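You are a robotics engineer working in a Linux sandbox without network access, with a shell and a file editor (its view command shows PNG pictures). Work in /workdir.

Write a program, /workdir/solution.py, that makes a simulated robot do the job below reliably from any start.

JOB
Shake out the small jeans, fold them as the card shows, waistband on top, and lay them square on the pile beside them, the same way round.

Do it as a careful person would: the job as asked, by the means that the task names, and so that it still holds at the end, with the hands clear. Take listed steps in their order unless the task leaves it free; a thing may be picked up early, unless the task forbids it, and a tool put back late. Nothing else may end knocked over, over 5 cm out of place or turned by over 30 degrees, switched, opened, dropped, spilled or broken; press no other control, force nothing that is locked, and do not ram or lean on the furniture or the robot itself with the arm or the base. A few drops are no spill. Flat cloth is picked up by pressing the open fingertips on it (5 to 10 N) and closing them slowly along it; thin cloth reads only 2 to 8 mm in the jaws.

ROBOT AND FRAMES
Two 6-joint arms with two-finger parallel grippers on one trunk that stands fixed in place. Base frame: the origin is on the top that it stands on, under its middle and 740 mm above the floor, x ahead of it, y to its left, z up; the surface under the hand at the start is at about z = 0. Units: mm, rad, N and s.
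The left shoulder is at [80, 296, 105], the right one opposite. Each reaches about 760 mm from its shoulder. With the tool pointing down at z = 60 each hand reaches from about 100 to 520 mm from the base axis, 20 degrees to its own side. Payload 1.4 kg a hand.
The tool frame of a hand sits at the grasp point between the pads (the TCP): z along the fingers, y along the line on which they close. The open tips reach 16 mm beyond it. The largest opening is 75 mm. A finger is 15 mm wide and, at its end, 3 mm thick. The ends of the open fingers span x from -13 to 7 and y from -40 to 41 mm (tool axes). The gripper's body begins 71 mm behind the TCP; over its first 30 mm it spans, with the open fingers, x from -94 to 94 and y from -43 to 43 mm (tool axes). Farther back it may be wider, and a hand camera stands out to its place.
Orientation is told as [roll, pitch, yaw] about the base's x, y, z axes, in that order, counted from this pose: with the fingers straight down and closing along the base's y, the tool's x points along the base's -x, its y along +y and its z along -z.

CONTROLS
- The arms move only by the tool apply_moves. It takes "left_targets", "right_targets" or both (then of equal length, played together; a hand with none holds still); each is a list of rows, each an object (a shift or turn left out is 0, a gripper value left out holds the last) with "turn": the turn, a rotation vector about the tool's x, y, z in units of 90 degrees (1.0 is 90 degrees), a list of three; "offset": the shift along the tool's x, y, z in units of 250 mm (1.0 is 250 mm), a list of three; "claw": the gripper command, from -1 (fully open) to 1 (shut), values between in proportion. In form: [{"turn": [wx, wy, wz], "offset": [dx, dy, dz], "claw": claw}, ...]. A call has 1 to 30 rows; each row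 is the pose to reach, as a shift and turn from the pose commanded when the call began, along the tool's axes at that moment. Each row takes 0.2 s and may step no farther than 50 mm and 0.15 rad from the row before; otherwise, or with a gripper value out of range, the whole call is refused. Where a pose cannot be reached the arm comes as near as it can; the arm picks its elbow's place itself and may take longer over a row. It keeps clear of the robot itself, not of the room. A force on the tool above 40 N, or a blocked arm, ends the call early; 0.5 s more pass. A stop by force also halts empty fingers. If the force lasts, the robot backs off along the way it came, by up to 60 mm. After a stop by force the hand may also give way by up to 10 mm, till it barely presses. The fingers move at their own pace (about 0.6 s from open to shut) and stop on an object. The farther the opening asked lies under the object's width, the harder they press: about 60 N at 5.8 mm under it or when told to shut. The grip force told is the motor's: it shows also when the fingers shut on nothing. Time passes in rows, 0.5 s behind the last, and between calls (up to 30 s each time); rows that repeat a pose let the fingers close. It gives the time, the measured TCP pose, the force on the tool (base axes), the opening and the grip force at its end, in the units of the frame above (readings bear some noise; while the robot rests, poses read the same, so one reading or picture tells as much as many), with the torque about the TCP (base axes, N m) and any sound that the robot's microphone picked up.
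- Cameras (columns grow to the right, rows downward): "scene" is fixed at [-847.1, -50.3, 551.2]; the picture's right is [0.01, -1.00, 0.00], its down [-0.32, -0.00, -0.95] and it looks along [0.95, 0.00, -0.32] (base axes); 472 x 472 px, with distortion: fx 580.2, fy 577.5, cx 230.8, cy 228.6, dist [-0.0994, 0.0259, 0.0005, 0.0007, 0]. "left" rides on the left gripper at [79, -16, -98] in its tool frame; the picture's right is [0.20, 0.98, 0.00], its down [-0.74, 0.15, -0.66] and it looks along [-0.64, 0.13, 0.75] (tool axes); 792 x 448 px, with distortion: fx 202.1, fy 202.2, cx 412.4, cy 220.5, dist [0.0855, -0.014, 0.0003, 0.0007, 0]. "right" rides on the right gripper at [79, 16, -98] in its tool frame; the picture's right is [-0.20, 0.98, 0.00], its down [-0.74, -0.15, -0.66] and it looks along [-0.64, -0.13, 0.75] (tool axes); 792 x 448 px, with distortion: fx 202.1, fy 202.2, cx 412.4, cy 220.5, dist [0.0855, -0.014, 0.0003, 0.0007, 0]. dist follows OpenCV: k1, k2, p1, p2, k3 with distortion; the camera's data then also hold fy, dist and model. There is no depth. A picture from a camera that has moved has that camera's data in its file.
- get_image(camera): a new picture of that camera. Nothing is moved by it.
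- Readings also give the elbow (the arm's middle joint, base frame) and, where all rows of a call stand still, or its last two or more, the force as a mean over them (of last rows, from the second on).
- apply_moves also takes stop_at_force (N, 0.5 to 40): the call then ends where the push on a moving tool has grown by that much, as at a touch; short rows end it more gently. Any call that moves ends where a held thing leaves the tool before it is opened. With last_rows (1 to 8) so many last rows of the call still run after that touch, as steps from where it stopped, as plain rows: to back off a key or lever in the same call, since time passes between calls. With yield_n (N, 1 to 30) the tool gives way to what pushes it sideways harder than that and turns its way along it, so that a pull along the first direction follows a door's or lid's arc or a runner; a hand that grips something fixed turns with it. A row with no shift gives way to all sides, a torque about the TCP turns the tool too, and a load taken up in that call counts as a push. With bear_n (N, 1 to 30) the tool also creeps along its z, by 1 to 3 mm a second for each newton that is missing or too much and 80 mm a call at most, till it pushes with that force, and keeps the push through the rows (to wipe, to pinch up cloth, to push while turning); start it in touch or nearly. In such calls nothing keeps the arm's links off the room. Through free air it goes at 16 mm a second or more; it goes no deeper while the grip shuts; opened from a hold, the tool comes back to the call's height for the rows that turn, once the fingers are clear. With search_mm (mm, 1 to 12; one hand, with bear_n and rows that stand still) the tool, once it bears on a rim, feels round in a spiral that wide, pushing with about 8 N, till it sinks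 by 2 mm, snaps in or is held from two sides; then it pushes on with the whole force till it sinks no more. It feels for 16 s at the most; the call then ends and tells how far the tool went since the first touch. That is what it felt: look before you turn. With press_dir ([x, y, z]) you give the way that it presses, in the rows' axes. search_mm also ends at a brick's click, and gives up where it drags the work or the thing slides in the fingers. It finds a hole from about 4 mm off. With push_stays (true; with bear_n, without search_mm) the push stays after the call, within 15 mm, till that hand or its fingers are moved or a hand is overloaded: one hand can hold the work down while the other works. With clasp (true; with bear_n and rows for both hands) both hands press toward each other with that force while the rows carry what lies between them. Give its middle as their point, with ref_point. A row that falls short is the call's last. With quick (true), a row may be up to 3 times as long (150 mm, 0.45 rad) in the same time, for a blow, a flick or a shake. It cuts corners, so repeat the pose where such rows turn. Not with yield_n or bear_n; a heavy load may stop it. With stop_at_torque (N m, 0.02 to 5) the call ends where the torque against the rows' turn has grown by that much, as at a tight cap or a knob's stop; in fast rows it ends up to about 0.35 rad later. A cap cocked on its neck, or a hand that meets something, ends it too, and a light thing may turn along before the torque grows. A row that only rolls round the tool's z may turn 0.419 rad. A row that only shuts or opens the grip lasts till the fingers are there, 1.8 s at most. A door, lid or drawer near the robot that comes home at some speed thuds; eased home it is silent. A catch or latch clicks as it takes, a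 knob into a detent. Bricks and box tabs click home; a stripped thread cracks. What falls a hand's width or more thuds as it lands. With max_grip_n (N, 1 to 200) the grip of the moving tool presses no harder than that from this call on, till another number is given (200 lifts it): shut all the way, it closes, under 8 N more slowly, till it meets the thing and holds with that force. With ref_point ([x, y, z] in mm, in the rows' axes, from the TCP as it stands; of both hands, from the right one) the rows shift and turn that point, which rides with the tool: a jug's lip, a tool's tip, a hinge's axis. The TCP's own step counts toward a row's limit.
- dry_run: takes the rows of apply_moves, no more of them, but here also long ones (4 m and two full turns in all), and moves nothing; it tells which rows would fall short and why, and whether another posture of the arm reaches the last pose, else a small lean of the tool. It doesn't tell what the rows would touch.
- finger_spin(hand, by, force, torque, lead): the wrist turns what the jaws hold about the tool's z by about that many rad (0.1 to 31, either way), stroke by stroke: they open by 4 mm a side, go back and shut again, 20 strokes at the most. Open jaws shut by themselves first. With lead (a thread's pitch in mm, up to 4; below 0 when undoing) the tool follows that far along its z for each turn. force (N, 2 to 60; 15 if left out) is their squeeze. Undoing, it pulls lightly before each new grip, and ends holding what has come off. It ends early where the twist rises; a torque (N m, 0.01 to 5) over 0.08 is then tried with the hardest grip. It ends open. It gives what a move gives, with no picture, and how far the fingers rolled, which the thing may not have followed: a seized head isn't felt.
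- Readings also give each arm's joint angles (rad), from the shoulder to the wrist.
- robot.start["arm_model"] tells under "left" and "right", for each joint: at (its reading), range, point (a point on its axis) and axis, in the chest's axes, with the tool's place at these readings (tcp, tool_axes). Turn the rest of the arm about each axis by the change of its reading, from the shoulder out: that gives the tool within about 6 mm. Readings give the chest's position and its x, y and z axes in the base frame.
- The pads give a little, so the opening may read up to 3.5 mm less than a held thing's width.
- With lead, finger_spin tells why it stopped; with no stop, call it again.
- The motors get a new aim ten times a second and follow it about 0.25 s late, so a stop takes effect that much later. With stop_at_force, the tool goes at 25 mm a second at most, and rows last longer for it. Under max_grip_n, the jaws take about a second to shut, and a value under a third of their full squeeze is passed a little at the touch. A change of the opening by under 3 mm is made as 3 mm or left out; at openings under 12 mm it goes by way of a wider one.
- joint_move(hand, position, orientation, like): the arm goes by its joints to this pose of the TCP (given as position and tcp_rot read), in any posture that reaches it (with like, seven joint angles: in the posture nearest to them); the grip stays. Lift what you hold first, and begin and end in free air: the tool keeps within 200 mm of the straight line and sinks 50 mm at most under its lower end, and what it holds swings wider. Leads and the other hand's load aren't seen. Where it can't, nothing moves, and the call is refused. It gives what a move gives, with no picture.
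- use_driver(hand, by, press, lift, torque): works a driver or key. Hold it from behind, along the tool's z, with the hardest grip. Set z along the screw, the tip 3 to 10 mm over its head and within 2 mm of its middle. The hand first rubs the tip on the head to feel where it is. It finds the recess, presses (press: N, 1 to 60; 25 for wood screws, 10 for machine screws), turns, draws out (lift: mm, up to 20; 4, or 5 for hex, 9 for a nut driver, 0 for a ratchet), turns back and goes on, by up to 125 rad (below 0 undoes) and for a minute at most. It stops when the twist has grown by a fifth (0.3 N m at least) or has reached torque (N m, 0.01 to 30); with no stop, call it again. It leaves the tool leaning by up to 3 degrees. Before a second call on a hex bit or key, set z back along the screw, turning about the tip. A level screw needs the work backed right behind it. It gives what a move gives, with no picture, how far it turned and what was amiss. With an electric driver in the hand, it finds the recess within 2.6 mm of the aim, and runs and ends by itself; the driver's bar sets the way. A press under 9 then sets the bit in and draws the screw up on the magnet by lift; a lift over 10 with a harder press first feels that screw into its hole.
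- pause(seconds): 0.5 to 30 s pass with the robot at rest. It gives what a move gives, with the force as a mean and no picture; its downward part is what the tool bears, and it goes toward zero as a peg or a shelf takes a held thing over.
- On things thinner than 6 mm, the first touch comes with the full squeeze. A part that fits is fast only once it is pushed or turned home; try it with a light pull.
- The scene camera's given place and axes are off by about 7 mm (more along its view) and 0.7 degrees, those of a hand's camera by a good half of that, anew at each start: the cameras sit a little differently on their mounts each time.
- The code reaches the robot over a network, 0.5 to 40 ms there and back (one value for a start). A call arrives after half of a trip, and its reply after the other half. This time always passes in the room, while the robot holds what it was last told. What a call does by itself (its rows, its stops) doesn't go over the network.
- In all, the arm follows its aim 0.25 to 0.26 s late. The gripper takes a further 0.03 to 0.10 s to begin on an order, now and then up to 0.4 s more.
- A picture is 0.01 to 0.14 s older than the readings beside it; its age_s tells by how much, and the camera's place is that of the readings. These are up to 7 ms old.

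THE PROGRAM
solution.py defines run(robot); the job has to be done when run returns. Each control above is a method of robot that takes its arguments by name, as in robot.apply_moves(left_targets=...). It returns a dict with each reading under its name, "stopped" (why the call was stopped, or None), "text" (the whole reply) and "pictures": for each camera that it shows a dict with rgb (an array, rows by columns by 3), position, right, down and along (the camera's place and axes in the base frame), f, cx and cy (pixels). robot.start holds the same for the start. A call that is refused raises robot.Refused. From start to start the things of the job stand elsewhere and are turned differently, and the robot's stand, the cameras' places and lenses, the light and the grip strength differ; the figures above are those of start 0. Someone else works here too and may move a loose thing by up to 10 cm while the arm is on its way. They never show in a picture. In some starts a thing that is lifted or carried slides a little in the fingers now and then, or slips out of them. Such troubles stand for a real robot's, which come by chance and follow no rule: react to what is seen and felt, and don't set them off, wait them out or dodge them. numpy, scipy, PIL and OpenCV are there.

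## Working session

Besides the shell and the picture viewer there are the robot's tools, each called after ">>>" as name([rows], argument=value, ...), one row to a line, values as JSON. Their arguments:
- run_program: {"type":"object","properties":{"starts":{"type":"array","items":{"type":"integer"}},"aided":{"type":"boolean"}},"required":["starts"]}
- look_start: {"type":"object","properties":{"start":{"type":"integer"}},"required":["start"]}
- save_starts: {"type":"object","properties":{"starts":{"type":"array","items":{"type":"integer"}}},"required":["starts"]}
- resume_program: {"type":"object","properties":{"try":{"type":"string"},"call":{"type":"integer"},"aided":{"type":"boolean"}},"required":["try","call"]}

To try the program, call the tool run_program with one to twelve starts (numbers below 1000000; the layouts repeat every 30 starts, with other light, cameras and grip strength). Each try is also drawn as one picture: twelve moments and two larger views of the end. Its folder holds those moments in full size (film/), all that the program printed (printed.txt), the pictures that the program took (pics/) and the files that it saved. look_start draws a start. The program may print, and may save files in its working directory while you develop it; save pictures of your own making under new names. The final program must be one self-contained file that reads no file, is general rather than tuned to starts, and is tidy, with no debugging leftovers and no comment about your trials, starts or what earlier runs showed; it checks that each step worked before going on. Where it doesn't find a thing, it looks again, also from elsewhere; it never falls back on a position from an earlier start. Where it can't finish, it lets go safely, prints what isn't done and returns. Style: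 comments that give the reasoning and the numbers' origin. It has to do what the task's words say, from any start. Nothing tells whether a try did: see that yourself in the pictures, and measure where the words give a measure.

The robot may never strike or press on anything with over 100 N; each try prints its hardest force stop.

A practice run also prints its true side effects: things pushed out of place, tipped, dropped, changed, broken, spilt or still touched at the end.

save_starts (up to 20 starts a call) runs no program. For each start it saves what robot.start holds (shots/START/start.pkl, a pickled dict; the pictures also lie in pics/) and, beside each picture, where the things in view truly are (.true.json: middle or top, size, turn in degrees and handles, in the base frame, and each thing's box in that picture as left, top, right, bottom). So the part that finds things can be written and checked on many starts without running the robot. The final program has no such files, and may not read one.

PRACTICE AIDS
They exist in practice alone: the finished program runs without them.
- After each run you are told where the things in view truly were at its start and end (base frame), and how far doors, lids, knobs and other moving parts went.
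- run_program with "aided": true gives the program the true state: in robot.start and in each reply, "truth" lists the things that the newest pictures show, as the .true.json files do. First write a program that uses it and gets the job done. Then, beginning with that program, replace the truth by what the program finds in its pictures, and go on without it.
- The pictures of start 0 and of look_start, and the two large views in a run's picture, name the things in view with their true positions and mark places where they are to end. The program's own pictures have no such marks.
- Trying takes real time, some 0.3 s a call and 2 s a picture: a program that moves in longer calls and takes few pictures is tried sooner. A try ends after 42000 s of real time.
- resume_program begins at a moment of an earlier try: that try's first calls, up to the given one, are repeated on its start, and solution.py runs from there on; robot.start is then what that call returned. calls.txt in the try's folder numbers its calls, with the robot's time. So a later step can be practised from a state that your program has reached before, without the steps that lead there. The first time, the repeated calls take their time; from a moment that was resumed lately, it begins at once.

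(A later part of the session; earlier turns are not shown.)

```bash
cd /workdir/dev; cat base.py plan.py arm.py
```

```text
import numpy as np
import cv2
from scipy import ndimage
from scipy.linalg import block_diag
from scipy.optimize import least_squares, minimize
from scipy.spatial.transform import Rotation

# ------------------------------------------------------------------ the arms
# Lengths are read off robot.start["arm_model"] (mm). Joint angles are counted
# here from the posture "upper arm upright, tool straight down", with the same
# signs for both arms: turn, shoulder, elbow, wrist pitch, wrist side, roll.
SIDES = ("left", "right")
OTHER = {"left": "right", "right": "left"}
BASE = {"left": np.array([60.0, 300.0, 0.0]), "right": np.array([60.0, -300.0, 0.0])}
SHOULDER_OUT, SHOULDER_UP, UPPER_ARM, WRIST_DROP = 20.0, 105.0, 264.0, 74.0
FOREARM = np.array([245.0, 0.0, 60.0])
WRIST_TO_TCP = np.array([44.0, 0.0, 166.3])
# The joints' ranges, less 0.06 rad, and less what would stretch the elbow or bring two wrist axes into line.
Q_LOW = np.array([-2.5, -1.47, -1.0, -3.04, -1.3, -2.0])
Q_HIGH = np.array([2.5, 2.0, 1.42, -0.09, 1.3, 2.0])
TOOL_DOWN = np.diag([-1.0, 1.0, -1.0])
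UP = np.array([0.0, 0.0, 1.0])
TIP = 16.0          # the fingertips lie this far beyond the TCP
FULL_OPEN = 75.0
# What the motors' readings miss: an angle for each joint and a shift of the whole arm. calibrate() fills these in.
BIAS = {side: np.zeros(6) for side in SIDES}
SHIFT = {side: np.zeros(3) for side in SIDES}


def turn_about(axis, angle):
    """Rotation matrices about a base axis (0, 1, 2) for an array of angles."""
    angle = np.asarray(angle, float)
    i, j = (axis + 1) % 3, (axis + 2) % 3
    R = np.zeros(angle.shape + (3, 3))
    R[..., axis, axis] = 1.0
    R[..., i, i] = R[..., j, j] = np.cos(angle)
    R[..., j, i] = np.sin(angle)
    R[..., i, j] = -R[..., j, i]
    return R


def rpy(roll, pitch, yaw):
    return turn_about(2, yaw) @ turn_about(1, pitch) @ turn_about(0, roll) @ TOOL_DOWN


def rotvec(R):
    return Rotation.from_matrix(R).as_rotvec()


def rotmat(v):
    return Rotation.from_rotvec(v).as_matrix()


def unit(v):
    v = np.asarray(v, float)
    return v / (np.linalg.norm(v, axis=-1, keepdims=True) + 1e-12)


def heading(angle):
    return np.array([np.cos(angle), np.sin(angle)])


def bearing(v):
    return float(np.arctan2(v[1], v[0]))


def left_of(v):
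    return np.array([-v[1], v[0]])


def wrap(angle):
    return (angle + np.pi) % (2 * np.pi) - np.pi


def at_height(xy, z):
    return np.array([xy[0], xy[1], z], float)


def joints_of(side, read):
    s = 1.0 if side == "right" else -1.0
    return np.array([s * read[0], read[1], read[3] - np.pi / 2, read[4] - np.pi / 2,
                     s * (read[5] - np.pi / 2), s * read[6]])


def chain(side, q):
    """Shoulder, elbow, knuckle and wrist points, the wrist link's axes, and the tool's pose."""
    q = np.asarray(q, float) + BIAS[side]
    Ra = turn_about(2, q[..., 0])
    shoulder = BASE[side] + SHIFT[side] + Ra @ np.array([SHOULDER_OUT, 0, SHOULDER_UP])
    elbow = shoulder + Ra @ turn_about(1, q[..., 1]) @ (UPPER_ARM * UP)
    knuckle = elbow + Ra @ turn_about(1, q[..., 1] + q[..., 2]) @ FOREARM
    Rw = Ra @ turn_about(1, q[..., 1] + q[..., 2] + q[..., 3])
    wrist = knuckle - Rw @ (WRIST_DROP * UP)
    R = Rw @ turn_about(0, -q[..., 4]) @ turn_about(2, -q[..., 5]) @ TOOL_DOWN
    return shoulder, elbow, knuckle, wrist, Rw, wrist + R @ WRIST_TO_TCP, R


def fk(side, q):
    return chain(side, q)[5:]


def as_read(side, q):
    """The tool's pose as the robot itself reckons it."""
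    p, R = fk(side, q - BIAS[side])
    return p - SHIFT[side], R


def tip_of(side, q):
    p, R = fk(side, q)
    return p + TIP * R[..., 2]


def reach(side, tip, wrist):
    """Joint angles that put the fingertips at a place, given the hand's pitch and its two other wrist angles."""
    wrist = wrist + wrist_angles(BIAS[side])
    Rw = turn_about(1, wrist[..., 0])
    R = Rw @ turn_about(0, -wrist[..., 1]) @ turn_about(2, -wrist[..., 2]) @ TOOL_DOWN
    hand = R @ (WRIST_TO_TCP + TIP * UP) - Rw @ (WRIST_DROP * UP)
    t = np.asarray(tip, float) - BASE[side] - SHIFT[side]
    ahead = np.sqrt(np.maximum(t[..., 0] ** 2 + t[..., 1] ** 2 - hand[..., 1] ** 2, 1.0))
    turn = np.arctan2(t[..., 1], t[..., 0]) - np.arctan2(hand[..., 1], ahead)
    r, z = ahead - hand[..., 0] - SHOULDER_OUT, t[..., 2] - hand[..., 2] - SHOULDER_UP
    fore, d = np.linalg.norm(FOREARM), np.hypot(r, z)
    shoulder = np.arctan2(r, z) - np.arccos(np.clip((UPPER_ARM ** 2 + d ** 2 - fore ** 2) / (2 * UPPER_ARM * d), -1, 1))
    elbow = (np.pi / 2 + np.arctan2(FOREARM[2], FOREARM[0])
             - np.arccos(np.clip((UPPER_ARM ** 2 + fore ** 2 - d ** 2) / (2 * UPPER_ARM * fore), -1, 1)))
    return np.stack([turn, shoulder, elbow, wrist[..., 0] - shoulder - elbow, wrist[..., 1], wrist[..., 2]], -1) - BIAS[side]


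def wrist_angles(q):
    return np.stack([q[..., 1] + q[..., 2] + q[..., 3], q[..., 4], q[..., 5]], -1)


def facing(closing, tilt=0.0):
    """The tool's turn when it closes along this bearing, with the fingers tilted from straight down towards it."""
    return rpy(tilt, 0.0, np.asarray(closing) - np.pi / 2)


def camera_pose(side, p, R):
    """Place and axes (rows: right, down, along) of a hand's camera, from the mounts' nominal figures."""
    s = 1.0 if side == "right" else -1.0
    axes = np.array([[-0.202 * s, 0.979, 0.0], [-0.738, -0.152 * s, -0.657], [-0.644, -0.133 * s, 0.754]])
    return p + R @ np.array([79.0, 16.0 * s, -98.0]), axes @ np.swapaxes(R, -1, -2)


def arm_balls(side, q, opening=FULL_OPEN):
    """The arm as balls (centres, radii): 0-3 fingers, 4-12 the rest of the hand, then wrist and links."""
    shoulder, elbow, knuckle, wrist, Rw, p, R = chain(side, q)
    h, s = opening / 2, 1.0 if side == "right" else -1.0
    hand = np.array([[-3, h + 2, 10, 6], [-3, -h - 2, 10, 6], [-10, h + 7, -25, 15], [-10, -h - 7, -25, 15],
                     [-18, h + 11, -62, 20], [-18, -h - 11, -62, 20], [-68, h + 11, -66, 17], [-68, -h - 11, -66, 17],
                     [-44, 30, -88, 34], [-44, -30, -88, 34], [-44, 0, -130, 33],
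                     [88, 16 * s, -104, 22], [30, 10 * s, -115, 14]], float)
    balls = [p[..., None, :] + hand[:, :3] @ np.swapaxes(R, -1, -2)]
    links = [wrist, wrist + Rw @ np.array([52.0, 0, 0]), knuckle]
    q = np.asarray(q, float)
    heel = elbow + turn_about(2, q[..., 0]) @ turn_about(1, q[..., 1] + q[..., 2]) @ (FOREARM * UP)
    links += [knuckle + (heel - knuckle) * k for k in (0.25, 0.5, 0.75, 1.0)]
    links += [elbow + (shoulder - elbow) * k for k in (0.0, 0.25, 0.5, 0.75, 1.0)]
    links.append(BASE[side] + 40 * UP + 0 * shoulder)
    radii = np.r_[hand[:, 3], 36, 40, 42, 32, 32, 34, 42, 48, 38, 33, 33, 44, 40]
    return np.concatenate(balls + [np.stack(links, -2)], -2), radii


def pointing(towards, rise=0.0, roll=0.0):
    """The tool's turn when it points level along a bearing, or rises from there; unrolled, its x and camera are below."""
    return rpy(0.0, -np.pi / 2 - rise, towards) @ turn_about(2, roll)


# ------------------------------------------------------------------ keeping clear
MAST_FOOT = 52.0                                # radius of the foot of the robot's mast, at the origin
MAST_AXIS = unit([-0.36, 0.0, 1.0])             # the mast leans back
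TO_WALL, WALL = heading(np.pi / 4), 480.0
CARD_HALF, CARD_DEPTH, CARD_TOP, CARD_LEAN = 210.0, 193.0, 265.0, np.radians(22.5)


class Room:
    """What the arms must keep off: table, mast, card (with the wall behind it) and pile."""

    def __init__(self):
        self.card = None        # middle of the card's front foot, and the direction along it
        self.pile = None        # middle, direction towards the waistbands, half length, half width, top

    def card_gap(self, p):
        foot, along = self.card
        a, n, z = (p[..., :2] - foot) @ along, (p[..., :2] - foot) @ left_of(along), p[..., 2]
        c, s = np.cos(CARD_LEAN), np.sin(CARD_LEAN)
        face = np.maximum(np.maximum(z * s - n * c, z * s + (n - CARD_DEPTH - 30) * c), z - CARD_TOP)
        return np.hypot(np.maximum(face, 0), np.maximum(abs(a) - CARD_HALF, 0))

    def pile_gap(self, p):
        middle, along, length, width, top = self.pile
        d = p[..., :2] - middle
        out = np.stack([abs(d @ along) - length, abs(d @ left_of(along)) - width, p[..., 2] - top], -1)
        return np.linalg.norm(np.maximum(out, 0), axis=-1)

    def clearance(self, side, q, opening=FULL_OPEN, other=None, floor=0.0, touching=True):
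        """Least gap (mm) round the arm. With touching, the fingers may meet the table and the pile."""
        balls, radii = arm_balls(side, q, opening)
        free = slice(4 if touching else 0, 16)
        gaps = [(balls[..., free, 2] - radii[free] - floor).min(-1)]
        if self.card is not None:
            gaps.append((self.card_gap(balls) - radii).min(-1) - 8.0)   # its place is known less well
        gaps.append((WALL - balls[..., :2] @ TO_WALL - radii).min(-1))
        if self.pile is not None:
            gaps.append((self.pile_gap(balls[..., free, :]) - radii[free]).min(-1))
        up = np.maximum(balls @ MAST_AXIS - 40.0, 0)
        girth = np.where(balls[..., 2] < 90 + radii, MAST_FOOT, 28.0)
        gaps.append((np.linalg.norm(balls - up[..., None] * MAST_AXIS - 40 * UP, axis=-1) - girth - radii).min(-1))
        own = np.linalg.norm(balls[..., :13, None, :] - balls[..., None, 20:, :], axis=-1)
        gaps.append((own - radii[:13, None] - radii[20:]).min((-1, -2)))
        own = np.linalg.norm(balls[..., 11:12, :] - balls[..., 16:19, :], axis=-1)
        gaps.append((own - radii[11] - radii[16:19]).min(-1))
        # With the wrist near the axis of the arm's base, a small step of the tool would swing the whole arm.
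        out = np.stack([np.cos(q[..., 0]), np.sin(q[..., 0])], -1)
        gaps.append(((balls[..., 13, :2] - BASE[side][:2]) * out).sum(-1) - 75.0)
        if other is not None:
            far = np.linalg.norm(balls[..., :20, None, :] - other[0][..., None, :, :], axis=-1)
            gaps.append((far - radii[:20, None] - other[1]).min((-1, -2)) - 8.0)
        return np.min(gaps, 0)


WRIST_GRID = np.stack(np.meshgrid(np.arange(-2.6, 0.9, 0.22), np.linspace(-1.25, 1.25, 11), np.linspace(-1.95, 1.95, 17),
                                  indexing="ij"), -1)
HALF_TURN = np.diag([-1.0, -1.0, 1.0])      # the jaws grip the same when rolled by half a turn


def steer(room, side, tips, turns, weights=1.0, slack=3.0, start=None, others=None, opening=12.0, grip=np.eye(3)):
    """Joint angles that take the fingertips along a path, and how badly they do it.

    The wrist often can't give the turns that are wanted, so weights say how much
    each of the tool's three axes matters at each point, and slack how many mm
    the fingertips may stray. Dynamic programming over a grid of wrist angles
    finds the best way roughly; least squares then make it smooth and exact.
    """
    tips, n = np.asarray(tips, float), len(tips)
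    turns, weights = np.broadcast_to(turns, (n, 3, 3)), np.broadcast_to(weights, (n, 3))
    slack = np.broadcast_to(slack, n)

    def misfit(q, i, most=np.inf):
        p, R = fk(side, q)
        other = None if others is None else (np.broadcast_to(others[0], (n,) + others[0].shape[-2:])[i], others[1])
        gap = room.clearance(side, q, opening, other)
        askew = (R @ grip - turns[i]) * np.sqrt(np.minimum(weights[i], most))[..., None, :]
        return np.concatenate([(p + TIP * R[..., 2] - tips[i]) / slack[i][..., None], askew.reshape(q.shape[:-1] + (9,)),
                               np.stack([np.maximum(25 - gap, 0) / 30, np.maximum(7 - gap, 0) / 1.5], -1)], -1)

    total = 0.0 if start is None else 4 * ((WRIST_GRID - wrist_angles(start)) ** 2).sum(-1)
    back = []
    for i in range(n):
        steps = []
        for axis in range(3 if i else 0):
            moves = np.stack([ndimage.shift(total, np.eye(3)[axis] * d, order=0, cval=1e9) + 0.2 * d * d
                              for d in (-2, -1, 0, 1, 2)])
            steps.append(moves.argmin(0) - 2)
            total = moves.min(0)
        back.append(steps)
        q = reach(side, tips[i], WRIST_GRID)
        beyond = np.maximum(np.maximum(Q_LOW - q, q - Q_HIGH), 0).sum(-1)
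        near = beyond < 0.4
        cost = 400.0 + 400 * beyond
        cost[near] = np.minimum((misfit(q[near], i, 12.0)[:, 3:] ** 2).sum(-1), 300) + 100 * beyond[near]
        total = total + cost
    cell = list(np.unravel_index(total.argmin(), total.shape))
    wrist = []
    for steps in back[::-1]:
        wrist.append(WRIST_GRID[tuple(cell)])
        for axis in range(len(steps) - 1, -1, -1):
            cell[axis] -= steps[axis][tuple(cell)]
    rough = np.clip(reach(side, tips, np.array(wrist[::-1])), Q_LOW + 1e-3, Q_HIGH - 1e-3)

    every = np.arange(n)
    links = 1.5 * np.kron(np.eye(n) - np.eye(n, k=-1), np.eye(6))[6 * (start is None):]
    anchor = np.zeros(len(links))
    if start is not None:
        anchor[:6] = 1.5 * start

    def jacobian(x):
        r = misfit(x.reshape(n, 6) + 1e-4 * np.eye(7, 6)[:, None], every)
        return np.vstack([block_diag(*np.moveaxis((r[:6] - r[6]) / 1e-4, 0, -1)), links])

    fit = least_squares(lambda x: np.r_[misfit(x.reshape(n, 6), every).ravel(), links @ x - anchor], rough.ravel(),
                        jacobian, bounds=(np.tile(Q_LOW, n), np.tile(Q_HIGH, n)), max_nfev=25, ftol=3e-3)
    return fit.x.reshape(n, 6), 2 * fit.cost


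def polyline(corners, step=35.0):
    """Points about a step apart along straight pieces."""
    corners = np.asarray(corners, float)
    points = [corners[:1]]
    for a, b in zip(corners, corners[1:]):
        n = max(1, int(round(np.linalg.norm((b - a)[:3]) / step)))
        points.append(a + (b - a) * np.arange(1, n + 1)[:, None] / n)
    return np.concatenate(points)


def free_way(room, side, start, goal, other, floor):
    """Joint angles of via points that join two postures in free air, or None."""
    def gap(q):
        return room.clearance(side, q, FULL_OPEN, other, floor, touching=False)

    def free(a, b):
        # 14 mm all round; where an end of the way has less, the arm must draw away from there.
        k = np.linspace(0, 1, 20)[:, None]
        q = a[..., None, :] * (1 - k) + b[..., None, :] * k
        need = np.min([gap(end) - 0.5 + 25 * abs(q - end).max(-1) for end in (start, goal)], 0)
        return (gap(q) > np.minimum(need, 14.0)).all(-1)

    if free(start, goal):
        return [goal]
    rng = np.random.default_rng(0)
    for spread in (0.25, 0.4, 0.6, 0.9):
        via = start + (goal - start) * rng.random((200, 1)) + rng.normal(0, spread, (200, 6))
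        via = np.clip(via, Q_LOW, Q_HIGH)
        via = via[free(start, via)]
        via = via[free(via, goal)]
        if len(via):
            length = abs(via - start).max(1) + abs(via - goal).max(1) + 0.2 * abs(via - (start + goal) / 2).sum(1)
            return [via[length.argmin()], goal]
    return None


# ------------------------------------------------------------------ moving
# The joints' stiffness in N mm per rad, to work out how far beyond the table
# an aim must lie for a given push.
STIFFNESS = np.array([80e3, 80e3, 80e3, 10e3, 10e3, 10e3])
ROW_MM, ROW_RAD = 49.0, 0.147       # just under the longest row allowed


class Trouble(Exception):
    """A step went wrong in a way that calls for a new look at the jeans."""


def row_sizes(side, q, mm=ROW_MM, rad=ROW_RAD):
    """How many rows each step of a joint path is worth."""
    p, R = as_read(side, q)
    return np.maximum(np.linalg.norm(np.diff(p, axis=0), axis=1) / mm,
                      np.linalg.norm(rotvec(np.swapaxes(R[:-1], 1, 2) @ R[1:]), axis=1) / rad)


def paced(paths, mm=45.0):
    """Joint paths (side: postures, equally many) cut anew into even rows; each path's first posture is left out."""
    n = len(next(iter(paths.values())))
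    where = np.linspace(0, n - 1, 20 * (n - 1) + 1)
    fine = {s: np.stack([np.interp(where, np.arange(n), c) for c in np.transpose(q)], -1) for s, q in paths.items()}
    length = np.r_[0, np.max([row_sizes(s, q, mm, 0.138) for s, q in fine.items()], 0).cumsum()]
    marks = np.linspace(0, length[-1], max(int(np.ceil(length[-1])), 1) + 1)[1:]
    return {s: list(np.stack([np.interp(marks, length, c) for c in q.T], -1)) for s, q in fine.items()}


class Rig:
    """The two arms. They are commanded by joint angles, so that every row is within reach."""

    def __init__(self, robot):
        self.robot, self.room = robot, Room()
        self.last = robot.start
        self.aim = {s: self.joints(s) for s in SIDES}
        self.sent = {s: self.pose(s) for s in SIDES}        # the pose that the next rows count from
        self.opening = {s: FULL_OPEN for s in SIDES}
        self.mount = {s: np.zeros(6) for s in SIDES}        # how each camera sits off its told place: mm, rad

    def pose(self, side):
        return np.array(self.last[side + "_position"], float), rpy(*self.last[side + "_tcp_rot"])

    def tip(self, side):
        return tip_of(side, self.joints(side))

    def joints(self, side):
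        return joints_of(side, self.last[side + "_joint angles"])

    def balls(self, side):
        return arm_balls(side, self.joints(side), self.width(side))

    def width(self, side):
        return float(self.last[side + "_gripper_width"])

    def force(self, side):
        return np.array(self.last[side + "_force"], float)

    def play(self, paths, quick=False, **options):
        """Run paths (side: list of postures, or of (posture, opening)) together; steps too long are split."""
        rows = {s: [np.r_[self.aim[s], self.opening[s]]] for s in paths}
        for i in range(max(len(path) for path in paths.values())):
            ends = {}
            for s, path in paths.items():
                goal = path[min(i, len(path) - 1)]
                goal = np.r_[goal] if isinstance(goal, tuple) else np.r_[goal, rows[s][-1][6]]
                ends[s] = np.r_[rows[s][-1][:6], goal[6]], goal
            size = max(row_sizes(s, np.linspace(a[:6], b[:6], 9)).max() * 8 for s, (a, b) in ends.items())
            for s, (a, b) in ends.items():
                rows[s] += list(np.linspace(a, b, max(int(np.ceil(size / (3 if quick else 1))), 1) + 1)[1:])
        if quick:
            options["quick"] = True
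        for i in range(1, len(rows[s]), 30):
            for s in paths:
                p0, R0 = self.sent[s]
                options[s + "_targets"] = [
                    {"offset": (R0.T @ (p - p0) / 250.0).tolist(), "turn": (rotvec(R0.T @ R) / (np.pi / 2)).tolist(),
                     "claw": float(np.clip(1 - 2 * row[6] / FULL_OPEN, -1, 1))}
                    for row in rows[s][i:i + 30] for p, R in [as_read(s, row[:6])]]
            self.last = self.robot.apply_moves(**options)
            note(self, "move")
            fault = self.last["stopped"] or ("out of reach" in self.last["text"] and "a pose was out of reach")
            for s in paths:
                row = rows[s][i:i + 30][-1]
                self.aim[s], self.opening[s] = self.joints(s) if fault else row[:6], row[6]
                self.sent[s] = self.pose(s) if fault else as_read(s, row[:6])
            if fault:
                raise Trouble(fault)

    def follow(self, paths, mm=45.0):
        self.play(paced({s: np.vstack([self.aim[s], q]) for s, q in paths.items()}, mm))

    def way_to(self, side, goal, floor=85.0, opening=FULL_OPEN):
        """Rows of a free way to a posture, with the fingers over floor (the heap is 75 mm high)."""
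        via = free_way(self.room, side, self.aim[side], np.asarray(goal, float), self.balls(OTHER[side]), floor)
        if via is None:
            raise Trouble("no free way for the %s arm" % side)
        return [(q, opening) for q in paced({side: np.vstack([self.aim[side]] + via)})[side]]

    def go(self, side, goal, **how):
        self.play({side: self.way_to(side, goal, **how)})

    def steer(self, side, tips, turns, *how, free=False, lean=0.0, **more):
        """A joint path from the present aim or, with free, from anywhere and with the jaws either way round."""
        more.setdefault("others", self.balls(OTHER[side]))
        if not free:
            return steer(self.room, side, tips, turns, *how, start=self.aim[side], **more)
        return min((steer(self.room, side, tips, turns, *how, grip=flip @ turn_about(1, lean), **more) for flip in (np.eye(3), HALF_TURN)),
                   key=lambda way: way[1])

    def picture(self, camera):
        reply = self.robot.get_image(camera=camera)
        note(self, "picture", reply)
        pic = dict(reply["pictures"][camera], camera=camera)
        if camera not in SIDES:
            return pic
        q = self.joints(camera)
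        return moved(dict(pic, joints=q), camera_error(camera, q, 0.0, 0.0, self.mount[camera]))


def pressed(side, q, force):
    """The aim at which a hand that rests in this posture pushes with this force (base axes)."""
    jacobian = (tip_of(side, q + 1e-4 * np.eye(6)) - tip_of(side, q)) / 1e-4
    return np.clip(q + jacobian @ force / STIFFNESS, Q_LOW - 0.04, Q_HIGH + 0.04)
```

```bash
cd /workdir/dev; cat vis.py see.py cal.py air.py e10.py
```

```text
# ---------------------------------------------------------------- camera geometry
def axes_of(pic):
    return np.array([pic["right"], pic["down"], pic["along"]], float)


def project(pic, points):
    c = (np.asarray(points, float) - pic["position"]) @ axes_of(pic).T
    depth = c[..., 2]
    x, y = c[..., 0] / np.maximum(depth, 1e-6), c[..., 1] / np.maximum(depth, 1e-6)
    k1, k2, p1, p2, k3 = pic["dist"]
    r2 = x * x + y * y
    g = 1 + r2 * (k1 + r2 * (k2 + r2 * k3))
    u = pic["f"] * (x * g + 2 * p1 * x * y + p2 * (r2 + 2 * x * x)) + pic["cx"]
    v = pic["fy"] * (y * g + p1 * (r2 + 2 * y * y) + 2 * p2 * x * y) + pic["cy"]
    bad = (depth < 1) | (r2 > 4.4)
    return np.stack([np.where(bad, -1e4, u), np.where(bad, -1e4, v)], -1)


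def rays(pic, pixels):
    K = np.array([[pic["f"], 0, pic["cx"]], [0, pic["fy"], pic["cy"]], [0, 0, 1]])
    n = cv2.undistortPointsIter(np.asarray(pixels, float).reshape(-1, 1, 2), K, np.array(pic["dist"], float),
                                None, None, (cv2.TERM_CRITERIA_COUNT, 20, 0)).reshape(-1, 2)
    return np.c_[n, np.ones(len(n))] @ axes_of(pic)


def on_plane(pic, pixels, z):
    d = rays(pic, pixels)
    return pic["position"] + d * ((z - pic["position"][2]) / d[:, 2])[:, None]

# What the hand hides of the right camera's picture with the jaws nearly shut (pixels).
HAND_OUTLINE = np.array([(390, 196), (430, 180), (508, 280), (526, 330), (562, 328), (562, 448), (284, 448), (284, 360),
                         (330, 328), (334, 293)])


class Chart:
    """The work area seen from above, at 2 mm a cell: rows run along x, columns along y."""
    CELL, LOW, HIGH = 2.0, np.array([-60.0, -760.0]), np.array([760.0, 420.0])
    POINTS = np.stack(np.meshgrid(np.arange(LOW[0], HIGH[0], CELL), np.arange(LOW[1], HIGH[1], CELL), indexing="ij"), -1)

    def __init__(self, pic, z=6.0):
        rgb = cv2.GaussianBlur(pic["rgb"].astype(np.float32), (0, 0), 0.6)
        free = np.ones(rgb.shape[:2], np.uint8)
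        cv2.fillPoly(free, [HAND_OUTLINE * [-1, 1] + [825, 0] if pic["camera"] == "left" else HAND_OUTLINE], 0)
        free[[0, 1, -2, -1]] = free[:, [0, 1, -2, -1]] = 0
        uv = project(pic, np.dstack([self.POINTS, np.full(self.POINTS.shape[:2], z)])).astype(np.float32)
        self.rgb = cv2.remap(rgb, uv, None, cv2.INTER_LINEAR)
        self.seen = cv2.remap(free, uv, None, cv2.INTER_NEAREST) > 0
        self.seen &= np.linalg.norm(self.POINTS - pic["position"][:2], axis=-1) < 2.0 * pic["position"][2]
        blue = np.log((self.rgb[..., 2] + 8) / (self.rgb[..., 0] + 8))
        light = self.rgb.sum(-1)
        self.blue = blue - np.median(blue[self.seen & (light > np.percentile(light[self.seen], 70))])
        self.denim = self.seen & (ndimage.gaussian_filter(self.blue, 0.7) > 0.14)

    def at(self, layer, points):
        cells = (np.asarray(points) - self.LOW) / self.CELL
        return ndimage.map_coordinates(layer.astype(np.float32), np.moveaxis(cells, -1, 0), order=1)


HEM = 104.0


def find_hem(chart, near, out, within=60.0, turn=0.7):
    """Middle of a leg's end, the way it points, and how well it fits."""
    sign = np.where(chart.seen, np.where(chart.denim, 1.0, -1.0), 0.0)
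    side = np.arange(-54, 6, 6.0)
    across = np.arange(-HEM / 2 + 4, HEM / 2 - 3, 6.0)
    rim = np.r_[np.c_[0 * across, across], np.c_[side[:-1], HEM / 2 - side[:-1] * 0.02], np.c_[side[:-1], -HEM / 2 + side[:-1] * 0.02]]
    normal = np.r_[np.tile([1, 0], (len(across), 1)), np.tile([0, 1], (len(side) - 1, 1)), np.tile([0, -1], (len(side) - 1, 1))]
    probes = np.concatenate([rim + d * normal for d in (-9, -3, 3, 9)])
    want = np.repeat([1, 1, -1, -1], len(rim))
    centre, angle = np.asarray(near, float), out
    for step, reach_mm, reach_rad in ((5.0, within, turn), (1.0, 5.0, 0.1)):
        grid = np.arange(-reach_mm, reach_mm + 0.1, step)
        places = centre + np.stack(np.meshgrid(grid, grid), -1).reshape(-1, 2)
        angles = angle + np.arange(-reach_rad, reach_rad + 0.01, step / 50)
        fit = np.array([(chart.at(sign, places[:, None] + probes @ turn_about(2, a)[:2, :2].T) * want).mean(-1) for a in angles])
        i, j = np.unravel_index(fit.argmax(), fit.shape)
        centre, angle = places[j], angles[i]
    return centre, angle, fit.max()


# ------------------------------------------------------------------ calibration
# The hand lies degrees from where it is read, which is centimetres in a picture
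# from 40 cm. The table's mottling must look the same from every posture; that
# gives the joints' hidden angles, and with them the true camera and fingertips.
def moved(pic, error):
    """The picture with its camera shifted (mm) and turned (rad), both in base axes."""
    right, down, along = axes_of(pic) @ rotmat(error[3:]).T
    return dict(pic, position=pic["position"] + error[:3], right=right, down=down, along=along)


def camera_error(side, q, bias, shift, mount):
    """How a hand's camera lies off its told pose, with a further bias and shift on top of those known."""
    p0, R0 = as_read(side, q)
    p1, R1 = fk(side, q + bias)
    off = camera_pose(side, p1 + shift + R1 @ mount[:3], R1)[0] - camera_pose(side, p0, R0)[0]
    return np.r_[off, rotvec(R1 @ rotmat(mount[3:]) @ R0.T)]


def grain(chart):
    """The mottling of the bare table, and where it shows."""
    light = np.log(chart.rgb.sum(-1) + 20)
    bare = (chart.seen & (ndimage.gaussian_filter(light, 1) > np.percentile(light[chart.seen], 75) - 0.42)
            & (abs(ndimage.gaussian_filter(chart.blue, 1.5)) < 0.07))
    bare = cv2.erode(bare.astype(np.float32), np.ones((9, 9)))
    fine, broad = (cv2.GaussianBlur(light * bare, (0, 0), s) / (cv2.GaussianBlur(bare, (0, 0), s) + 1e-4) for s in (1.2, 4))
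    spots = (fine - broad) * bare
    return np.clip(spots / (np.sqrt((spots ** 2).sum() / (bare.sum() + 1)) + 1e-6), -3, 3).astype(np.float32), bare


def same_spots(a, b, search, half=20):
    """Pairs of places where two charts show the same patch of table."""
    pairs, wide = [], half + search
    for i in range(wide, a[0].shape[0] - wide, half):
        for j in range(wide, a[0].shape[1] - wide, half):
            patch = np.s_[i - half:i + half + 1, j - half:j + half + 1]
            if min(a[1][patch].mean(), b[1][patch].mean()) < 0.5:
                continue
            fit = cv2.matchTemplate(b[0][i - wide:i + wide + 1, j - wide:j + wide + 1], a[0][patch], cv2.TM_CCORR_NORMED)
            r, c = np.unravel_index(fit.argmax(), fit.shape)
            if fit[r, c] > 0.35 and 0 < r < 2 * search and 0 < c < 2 * search:
                peak = [(v[0] - v[2]) / (2 * (v[0] + v[2]) - 4 * v[1] - 1e-9) for v in (fit[r - 1:r + 2, c], fit[r, c - 1:c + 2])]
                pairs.append([Chart.POINTS[i, j], Chart.POINTS[i, j] + Chart.CELL * (np.array([r, c]) - search + peak)])
    return np.reshape(pairs, (-1, 2, 2))


def calibrate(rig, side, pics, known=()):
    """Find an arm's bias from pictures taken before any was known; returns them corrected, or None.

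    The first picture is the one from the start. Corrected pictures of the other hand tie the two arms together.
    """
    home = pics[0]["joints"]
    level = 4.0 if known else 1e-3
    spread = np.r_[1e-4, 0.008, 0.008, 0.05, 0.05, 0.05, level, level, 4.0, [2.0] * 3, [0.005] * 3]     # as the robot's data tell

    def model(x):
        # The fingertips are read nearly right where the arm starts, which ties the chart to the base.
        x = x * spread
        return x[:6], fk(side, home)[0] - fk(side, home + x[:6])[0] + x[6:9], x[9:]

    def corrected(x):
        return [moved(p, camera_error(side, p["joints"], *model(x))) for p in pics] + list(known)

    def gaps(x):
        now = corrected(x)
        return np.concatenate([hit(now[i], a) - hit(now[j], b) for i, j, a, b in links])

    def hit(pic, sight):
        d = sight @ axes_of(pic)
        return (pic["position"] - d * pic["position"][2] / d[:, 2:])[:, :2]

    def misfit(x, scale):
        g = gaps(x) / scale
        size = np.linalg.norm(g, axis=1, keepdims=True) + 1e-9
        return np.r_[0.5 * (g / size * np.sqrt(np.log1p(size ** 2))).ravel(), x]

    x = np.zeros(len(spread))
    for search, scales in ((32, (12.0, 4.0)), (10, (2.5,)), (5, (1.5,))):
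        now = corrected(x)
        grains = [grain(Chart(p, 0.0)) for p in now]
        links = []
        for i in range(len(now)):
            for j in range(min(i, len(pics))):
                pairs = same_spots(grains[i], grains[j], search)
                sights = [(np.c_[pairs[:, k], np.zeros(len(pairs))] - p["position"]) @ axes_of(p).T for k, p in enumerate((now[i], now[j]))]
                links.append((i, j, *sights))
        if sum(len(link[2]) for link in links) < 25:
            return None
        for scale in scales:
            x = least_squares(misfit, x, args=(scale,), max_nfev=30).x
    size = np.linalg.norm(gaps(x), axis=1)
    log('calibration', side, len(size), np.median(size).round(2), np.degrees(model(x)[0]).round(1), model(x)[1].round(1), (x * spread)[6:9].round(1), (model(x)[2] * ([1] * 3 + [57.3] * 3)).round(1))
    if np.median(size) > 4.0:
        return None
    now = corrected(x)
    BIAS[side], SHIFT[side], rig.mount[side] = model(x)
    return now[:len(pics)]

RISE=D(25); SLOPE=D(50)
def H3(az): return at_height(heading(az),0)
def hand_free(rig,side):
    b,r=rig.balls(side); return b[4:],r[4:]
def top_grip(r,az,slope=SLOPE):
    """the band's direction, its edge's normal, and the left tool's turn"""
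    b=H3(az)*np.cos(slope)-UP*np.sin(slope); e=H3(az)*np.sin(slope)+UP*np.cos(slope); return b,e,pointing(az+np.pi,slope-np.pi/2)
def ridge(rig,g,n,H1,az1,lean=D(35)):
    out=near(bearing(-n),az1); C=lambda k,dip:pointing(out+(az1-out)*k,D(-dip)); ax=(4,2,2); mid=lambda k:g+(H1[:2]-g)*k
    q,i=glide(rig,'right',[(at_height(g,6),C(0,90),30,1),(at_height(g,45),C(0,90),20,1),(at_height(g,90),C(0,85),(4,1,1),4),(at_height(g,170),C(.1,78),ax,4),
        (at_height(mid(.4),H1[2]),C(.45,62),ax,8),(H1,C(1,60),10,2)],start=None,grip=turn_about(1,lean),tag='ridge',others=arm_balls('left',PARK_LEFT))
    b,e,R=top_grip(H1,az1)
    ql,_=glide(rig,'left',[(H1+52*b+110*e,R,3,5)],start=None,opening=75.,others=arm_balls('right',q[-1],10.),tag='ready'); rig.go('left',ql[0])
    w=pinch(rig,'right',q,70.); rig.follow({'right':q},35)
    return w
def take_band(rig,az,s=52.,deep=6.,aided=True):
    snaps(rig); r=rig.tip('right'); t=jeans_truth(rig); c=np.array(t['own_corners'][2:]); m=c.mean(0); slope=SLOPE
    if m[2]>100:
        d=m-t['neck']; log('BOOK apart',np.linalg.norm(c[0]-c[1]).round(),'az',np.degrees(bearing(m-r)-az).round(),'slope',np.degrees(np.arctan2(-d[2],np.hypot(*d[:2]))).round(),'corners',[np.round([(k-r)@a for a in top_grip(r,az)[:2]]).tolist() for k in list(c)+[np.array(t['neck'])]])
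        if aided: az=az+np.clip(wrap(bearing(m-r)-az),-.6,.6)
    b,e,R=top_grip(r,az,slope); g=r+s*b-deep*e
    q,i=glide(rig,'left',[(g+60*e,R,5,2),(g,R,10,1)],30,opening=75.,others=hand_free(rig,'right'),tag='band')
    rig.follow({'left':q[:1]}); off=settle(rig,'left'); snaps(rig,'left')
    rig.follow({'left':q+off},30)
    rig.play({'left':[(rig.aim['left'],0.)]}); log('HELD left',rig.width('left')); snaps(rig,'left','right')
    p,Rr=fk('right',rig.aim['right']); tip=tip_of('right',rig.aim['right'])
    q,i=glide(rig,'right',[(tip-30*Rr[:,2],Rr,1,3),(tip-40*H3(az)+50*UP+70*H3(az-np.pi/2),pointing(az-.4,D(-25)),.2,8),(np.array([290,-270,430.]),pointing(D(10),0),.3,20)],others=hand_free(rig,'left'),tag='back')
    rig.play({'right':[(rig.aim['right'],40.)]}); rig.follow({'right':q})
    return az
def hoist(rig,az1,H2,az2):
    l=tip_of('left',rig.aim['left']); R0=fk('left',rig.aim['left'])[1]; top=lambda rise:pointing(az2-np.pi/2,D(rise),np.pi/2)
    q,i=glide(rig,'left',[(l+30*UP,R0,1,5),(at_height((l+H2)/2,430),top(-35),(2,.2,.2),10),(H2,top(20),(20,.5,.5),2)],tag='hoist')
    rig.follow({'left':q}); shake(rig,'left',n=3); settle(rig,'left')
def sweep(rig,az,down=205.,deep=0.):
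    l=rig.tip('left'); Rl=fk('left',rig.joints('left'))[1]; h=H3(az); l=l+10*unit(Rl[:,2]*[1,1,0]); R=pointing(az,0)
    q,i=glide(rig,'right',[(l-110*h-100*UP+110*H3(az-np.pi/2),pointing(az-.5),.2,6),(l-108*h-90*UP,R,(1,10,1),2),(l-10*h-90*UP,R,(3,10,3),2),(l+deep*h-(down-40)*UP,pointing(az,RISE/2),5,2),(l+deep*h-down*UP,pointing(az,RISE),20,1)],opening=60.,others=hand_free(rig,'left'),tag='sweep')
    rig.opening['right']=75.; rig.follow({'right':q[:i[1]+1]}); off=settle(rig,'right'); snaps(rig)
    rig.follow({'right':q[i[1]:i[2]+1]+off},35); snaps(rig,'right'); rig.play({'right':[(rig.aim['right'],32.)]})
    rig.follow({'right':q[i[2]:]+off},30); snaps(rig)
    rig.play({'right':[(rig.aim['right'],0.)]}); log('HELD right',rig.width('right')); snaps(rig,'right')
def drape(rig,az):
    h=H3(az); s=H3(az+np.pi/2); r=tip_of('right',rig.aim['right']); l=tip_of('left',rig.aim['left'])
    rad=(l-r)[2]; along=(l-r)@h; lift=480-r[2]; A=np.linspace(0,1,5)
    qr,_=glide(rig,'right',[(r+lift*a*UP,pointing(az,RISE),5,2) for a in A],500,tag='rise',others=arm_balls('left',PARK_LEFT))
    K=[(r+lift*a*UP+along*h+(rad-25*a)*(np.cos(a*D(80))*UP+np.sin(a*D(80))*s),pointing(az-np.pi/2,D(20),np.pi/2),(3,.3,.3),4) for a in A]
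    K+=[(K[-1][0]+50*s+30*UP,K[-1][1],.3,10)]
    ql,_=glide(rig,'left',K,500,others=(np.zeros((1,3)),np.ones(1)),tag='drape')
    rig.follow({'right':qr,'left':ql[:5]},40); snaps(rig)
    rig.play({'left':[(rig.aim['left'],50.)]+[ql[-1]]}); snaps(rig)
def lay(rig,w=0.,hem=-15.):
    m,v=rig.room.pile[:2]; u=-left_of(v); az=bearing(u); T=lambda t,z,s=0:at_height(m+v*t+u*(w+s),z); C=lambda roll,dip=0:pointing(az,D(-dip),D(roll))
    r=tip_of('right',rig.aim['right']); arc=lambda a:(T(105-205*np.sin(D(a)),88+205*np.cos(D(a))),C(a,20*a/85),(10,5,5),1.5)
    K=[(r+10*UP,fk('right',rig.aim['right'])[1]@turn_about(1,RISE),(4,.2,.2),5),(np.array([330,-290,500.]),pointing(D(15)),(4,.1,.1),20),(T(hem-10,465),C(0),(10,5,5),2),(T(hem+5,420),C(0),(10,5,5),2),
       (T(115,300),C(0),(10,5,5),2),arc(25),arc(55),arc(86)]
    K+=[(K[-1][0]-at_height(u*105,-25),K[-1][1],(5,2,2),2),(K[-1][0]-at_height(u*125,-110),K[-1][1],.3,5)]
    q,i=glide(rig,'right',K,grip=turn_about(1,RISE),tag='lay')
    rig.follow({'right':q[:i[2]+1]},40)
    rig.go('left',watch(rig,'left',(490,-480,230),np.array([300,-110,430.])),opening=14.)
    off=settle(rig,'right'); snaps(rig)
    rig.follow({'right':q[i[2]:i[4]+1]+off},25); snaps(rig)
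    fade=np.linspace(1,.4,i[7]-i[4]+1)[:,None]
    rig.follow({'right':q[i[4]:i[7]+1]+off*fade},25); snaps(rig); log('end err',(rig.tip('right')-tip_of('right',q[i[7]])).round(1))
    rig.play({'right':[(rig.aim['right'],22.)]}); rig.follow({'right':q[i[7]:]+off*.3},25); snaps(rig,'left')
def air(rig,g,n,az1=D(45),az2=D(42),H1=(255,-120,280.),H2=(228,-42,635.)):
    SHOWN[:]=SIDES
    ridge(rig,g,n,np.array(H1),az1); az=take_band(rig,az1); hoist(rig,az,np.array(H2),az2)
    sweep(rig,az2); drape(rig,az2); lay(rig); look(rig,'pile'); snaps(rig,'scene')

side='right'
AL=D(-64); LANE=heading(AL); W=np.array([140,50.]); P=lambda s,t=0:W+s*LANE+t*left_of(LANE)
firm=(8,.1,.2); loose=(.6,.1,.2)
def peel(rig,H,th,kind):
    g=H([317,-105]); a=th+D(102); c=H([190,-90])
    if kind==0: rest=[K(c,290,a,0,loose,10),K([60,-150],200,a,0,loose,15),K([-10,-140],70,a,0,loose,10),K([-10,-140],170,a,0,loose,15)]
    else:
        e=H([215,-400]); rest=[K(c,300,a,0,loose,10),K((c+e)/2,220,a-.6,0,loose,15),K(e,45,a-1.2,0,loose,10),K(e,130,a-1.2,0,loose,15)]
    q,i=route(rig,side,start_knots(g,6,a)+rest)
    pinch(rig,side,q); rig.follow({side:q[:i[-2]+1]},40); let_go(rig,side,q[i[-2]+1:],50)
def band_of(rig,k):
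    t=jeans_truth(rig); c=np.array(t['own_corners'][2+k][:2]); neck=np.array(t['neck'][:2]); w=unit(neck-c); n=left_of(w)
    n=n*np.sign(n@(c-np.array(t['centre'][:2]))); w=unit(neck+12*n-c); n=left_of(w)*np.sign(left_of(w)@n)
    return c,w,n
def spread(rig,k,s,kind):
    c,w,n=band_of(rig,k); g=c+w*s+n*6; az=bearing(n); hand=np.sign(left_of(n)@w)   # +1: the band runs to the left
    cl=near(AL if hand>0 else AL+np.pi,az); f=hand; log('spread',k,s,kind,'hand',hand)
    t1=-107+s+45
    top=[K((g+P(130))/2,400,(az+cl)/2,0,loose,15),K(P(130),665,cl,-f*60,firm,6),K(P(0),520,cl,-f*60,firm,6)]
    if kind==0: lay=[K(P(300,t1),170,cl,-f*40,firm),K(P(370,t1),70,cl,-f*40,firm),K(P(420,t1),20,cl,-f*30,(20,1,1),3)]
    if kind==1: lay=[K(P(290,130),200,cl,-f*40,firm),K(P(370,30),95,cl-.4,-f*35,firm),K(P(420,t1-10),20,cl-.4,-f*30,(20,1,1),3)]
    if kind==2: lay=[K(P(330,120),190,cl-.6,-f*30,firm),K(P(390,30),95,cl-1.2,-f*30,firm),K(P(420,t1-10),20,cl-1.2,-f*30,(20,1,1),3)]
    e=lay[-1]; out=heading(e[3])*f
    q,i=route(rig,side,start_knots(g,3,az)+top+lay+[K(e[:2]+out*20,55,e[3],-f*30),K(e[:2]+out*30,110,e[3],-f*30)],55)
    if pinch(rig,side,q,45.)<1: let_go(rig,side,q[1:3]); return
    rig.follow({side:q[:i[4]+1]}); shake(rig,side,n=2); rig.picture('scene')
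    rig.follow({side:q[i[4]:i[6]+1]},40); rig.picture('scene'); rig.follow({side:q[i[6]:i[-3]+1]},35); let_go(rig,side,q[i[-3]+1:],30)
def halve(rig):
    t=jeans_truth(rig); c1,c2,neck=waist_truth(rig)
    if (c2-c1)@left_of(LANE)<0: c1,c2=c2,c1
    b=unit(c2-c1); l=left_of(b); az=bearing(b); g=c1+30*l-4*b; e=c2+30*l-14*b; M=lambda k:g+(e-g)*k
    q,i=route(rig,side,start_knots(g,3,az)[:2]+[K(M(.2),80,az,0,firm),K(M(.55),95,az,-15,firm),K(M(.9),55,az,-25,firm),K(e,16,az,-25,(20,2,2),2),K(e+15*b,50,az,-25),K(e+25*b,110,az,-25)],35)
    pinch(rig,side,q,45.); rig.follow({side:q[:i[-3]+1]},30); let_go(rig,side,q[i[-3]+1:],25)
    return b
def lay_strip(rig,b):
    c1,c2,neck=waist_truth(rig); n=-left_of(b); c=(c1+c2)/2; g=c-38*b+n*(min(c1@n,c2@n)-c@n+4); az=bearing(n); cl=near(AL,az)
    q,i=route(rig,side,start_knots(g,4,az)+[K((g+W)/2,430,cl,-30,loose,15),K(P(-20),670,cl,-70,firm,6),K(P(30),595,cl,-70,firm,6),K(P(410),235,cl,-20,firm,4),
        K(P(340),200,cl,0,firm,3),K(P(250),130,cl,20,firm,3),K(P(190),26,cl,30,(20,2,2),2),K(P(170),60,cl,30),K(P(160),120,cl,30)],55)
    pinch(rig,side,q,45.); rig.follow({side:q[:i[4]+1]}); shake(rig,side,n=2); rig.picture('scene')
    rig.follow({side:q[i[4]:i[6]+1]},35); rig.picture('scene'); rig.picture('right'); rig.follow({side:q[i[6]:i[-3]+1]},35); let_go(rig,side,q[i[-3]+1:],30)
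def carry(rig,ch,tilt,depth):
    pts=ch.POINTS[ch.denim]; st=np.c_[(pts-W)@LANE,(pts-W)@left_of(LANE)]; st=st[(abs(st[:,1])<130)&(st[:,0]<460)&(st[:,0]>150)]
    end=np.percentile(st[:,0],99); sel=st[(st[:,0]>end-60)]; mid=np.percentile(sel[:,1],[2,98]); log('fold at',end,mid)
    az=AL+np.pi; g=P(end-depth,mid.mean()); m,v=rig.room.pile[:2]; cl=near(bearing(v),az); T=lambda t:m+v*t
    q,i=route(rig,side,start_knots(g,5+37*np.sin(D(tilt)),az,tilt)+[K(g-120*LANE,300,az,20,loose,10),K(g-60*LANE,490,az-.3,50,loose,15),K(T(-95),500,cl,60,firm),K(T(-50),450,cl,60,firm),K(T(120),300,cl,50,firm),
        K(T(30),255,cl,40,firm),K(T(-55),180,cl,35,firm),K(T(-100),108,cl,30,(20,1,1),2),K(T(-125),135,cl,30),K(T(-135),200,cl,30)],lean=D(25))
    pinch(rig,side,q,75.,9); rig.follow({side:q[:i[5]+1]}); rig.picture('scene'); rig.follow({side:q[i[5]:i[7]+1]},35); rig.picture('scene'); rig.follow({side:q[i[7]:i[-3]+1]},30); rig.picture('right'); let_go(rig,side,q[i[-3]+1:],45)
@guarded
def run(robot):
    rig = Rig(robot); true_room(rig); V=variant()%12
    survey(rig)
    H,th=heap_frame(rig)
    peel(rig,H,th,V%2); look(rig,'left')
    s,kind=[(100,0),(55,0),(15,0),(15,1),(15,2),(30,1)][V//2]
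    k=0
    for attempt in range(2):
        spread(rig,k,s,kind); look(rig,'centre')
        c1,c2,neck=waist_truth(rig); log('BAND',np.linalg.norm(c1-c2))
        if np.linalg.norm(c1-c2)>195: break
    b=halve(rig); look(rig,'centre')
    lay_strip(rig,b); look(rig,'left'); ch=Chart(look(rig,'centre'),12.)
    carry(rig,ch,*[(0,5),(15,8),(25,12)][V%3]); look(rig,'pile')
```

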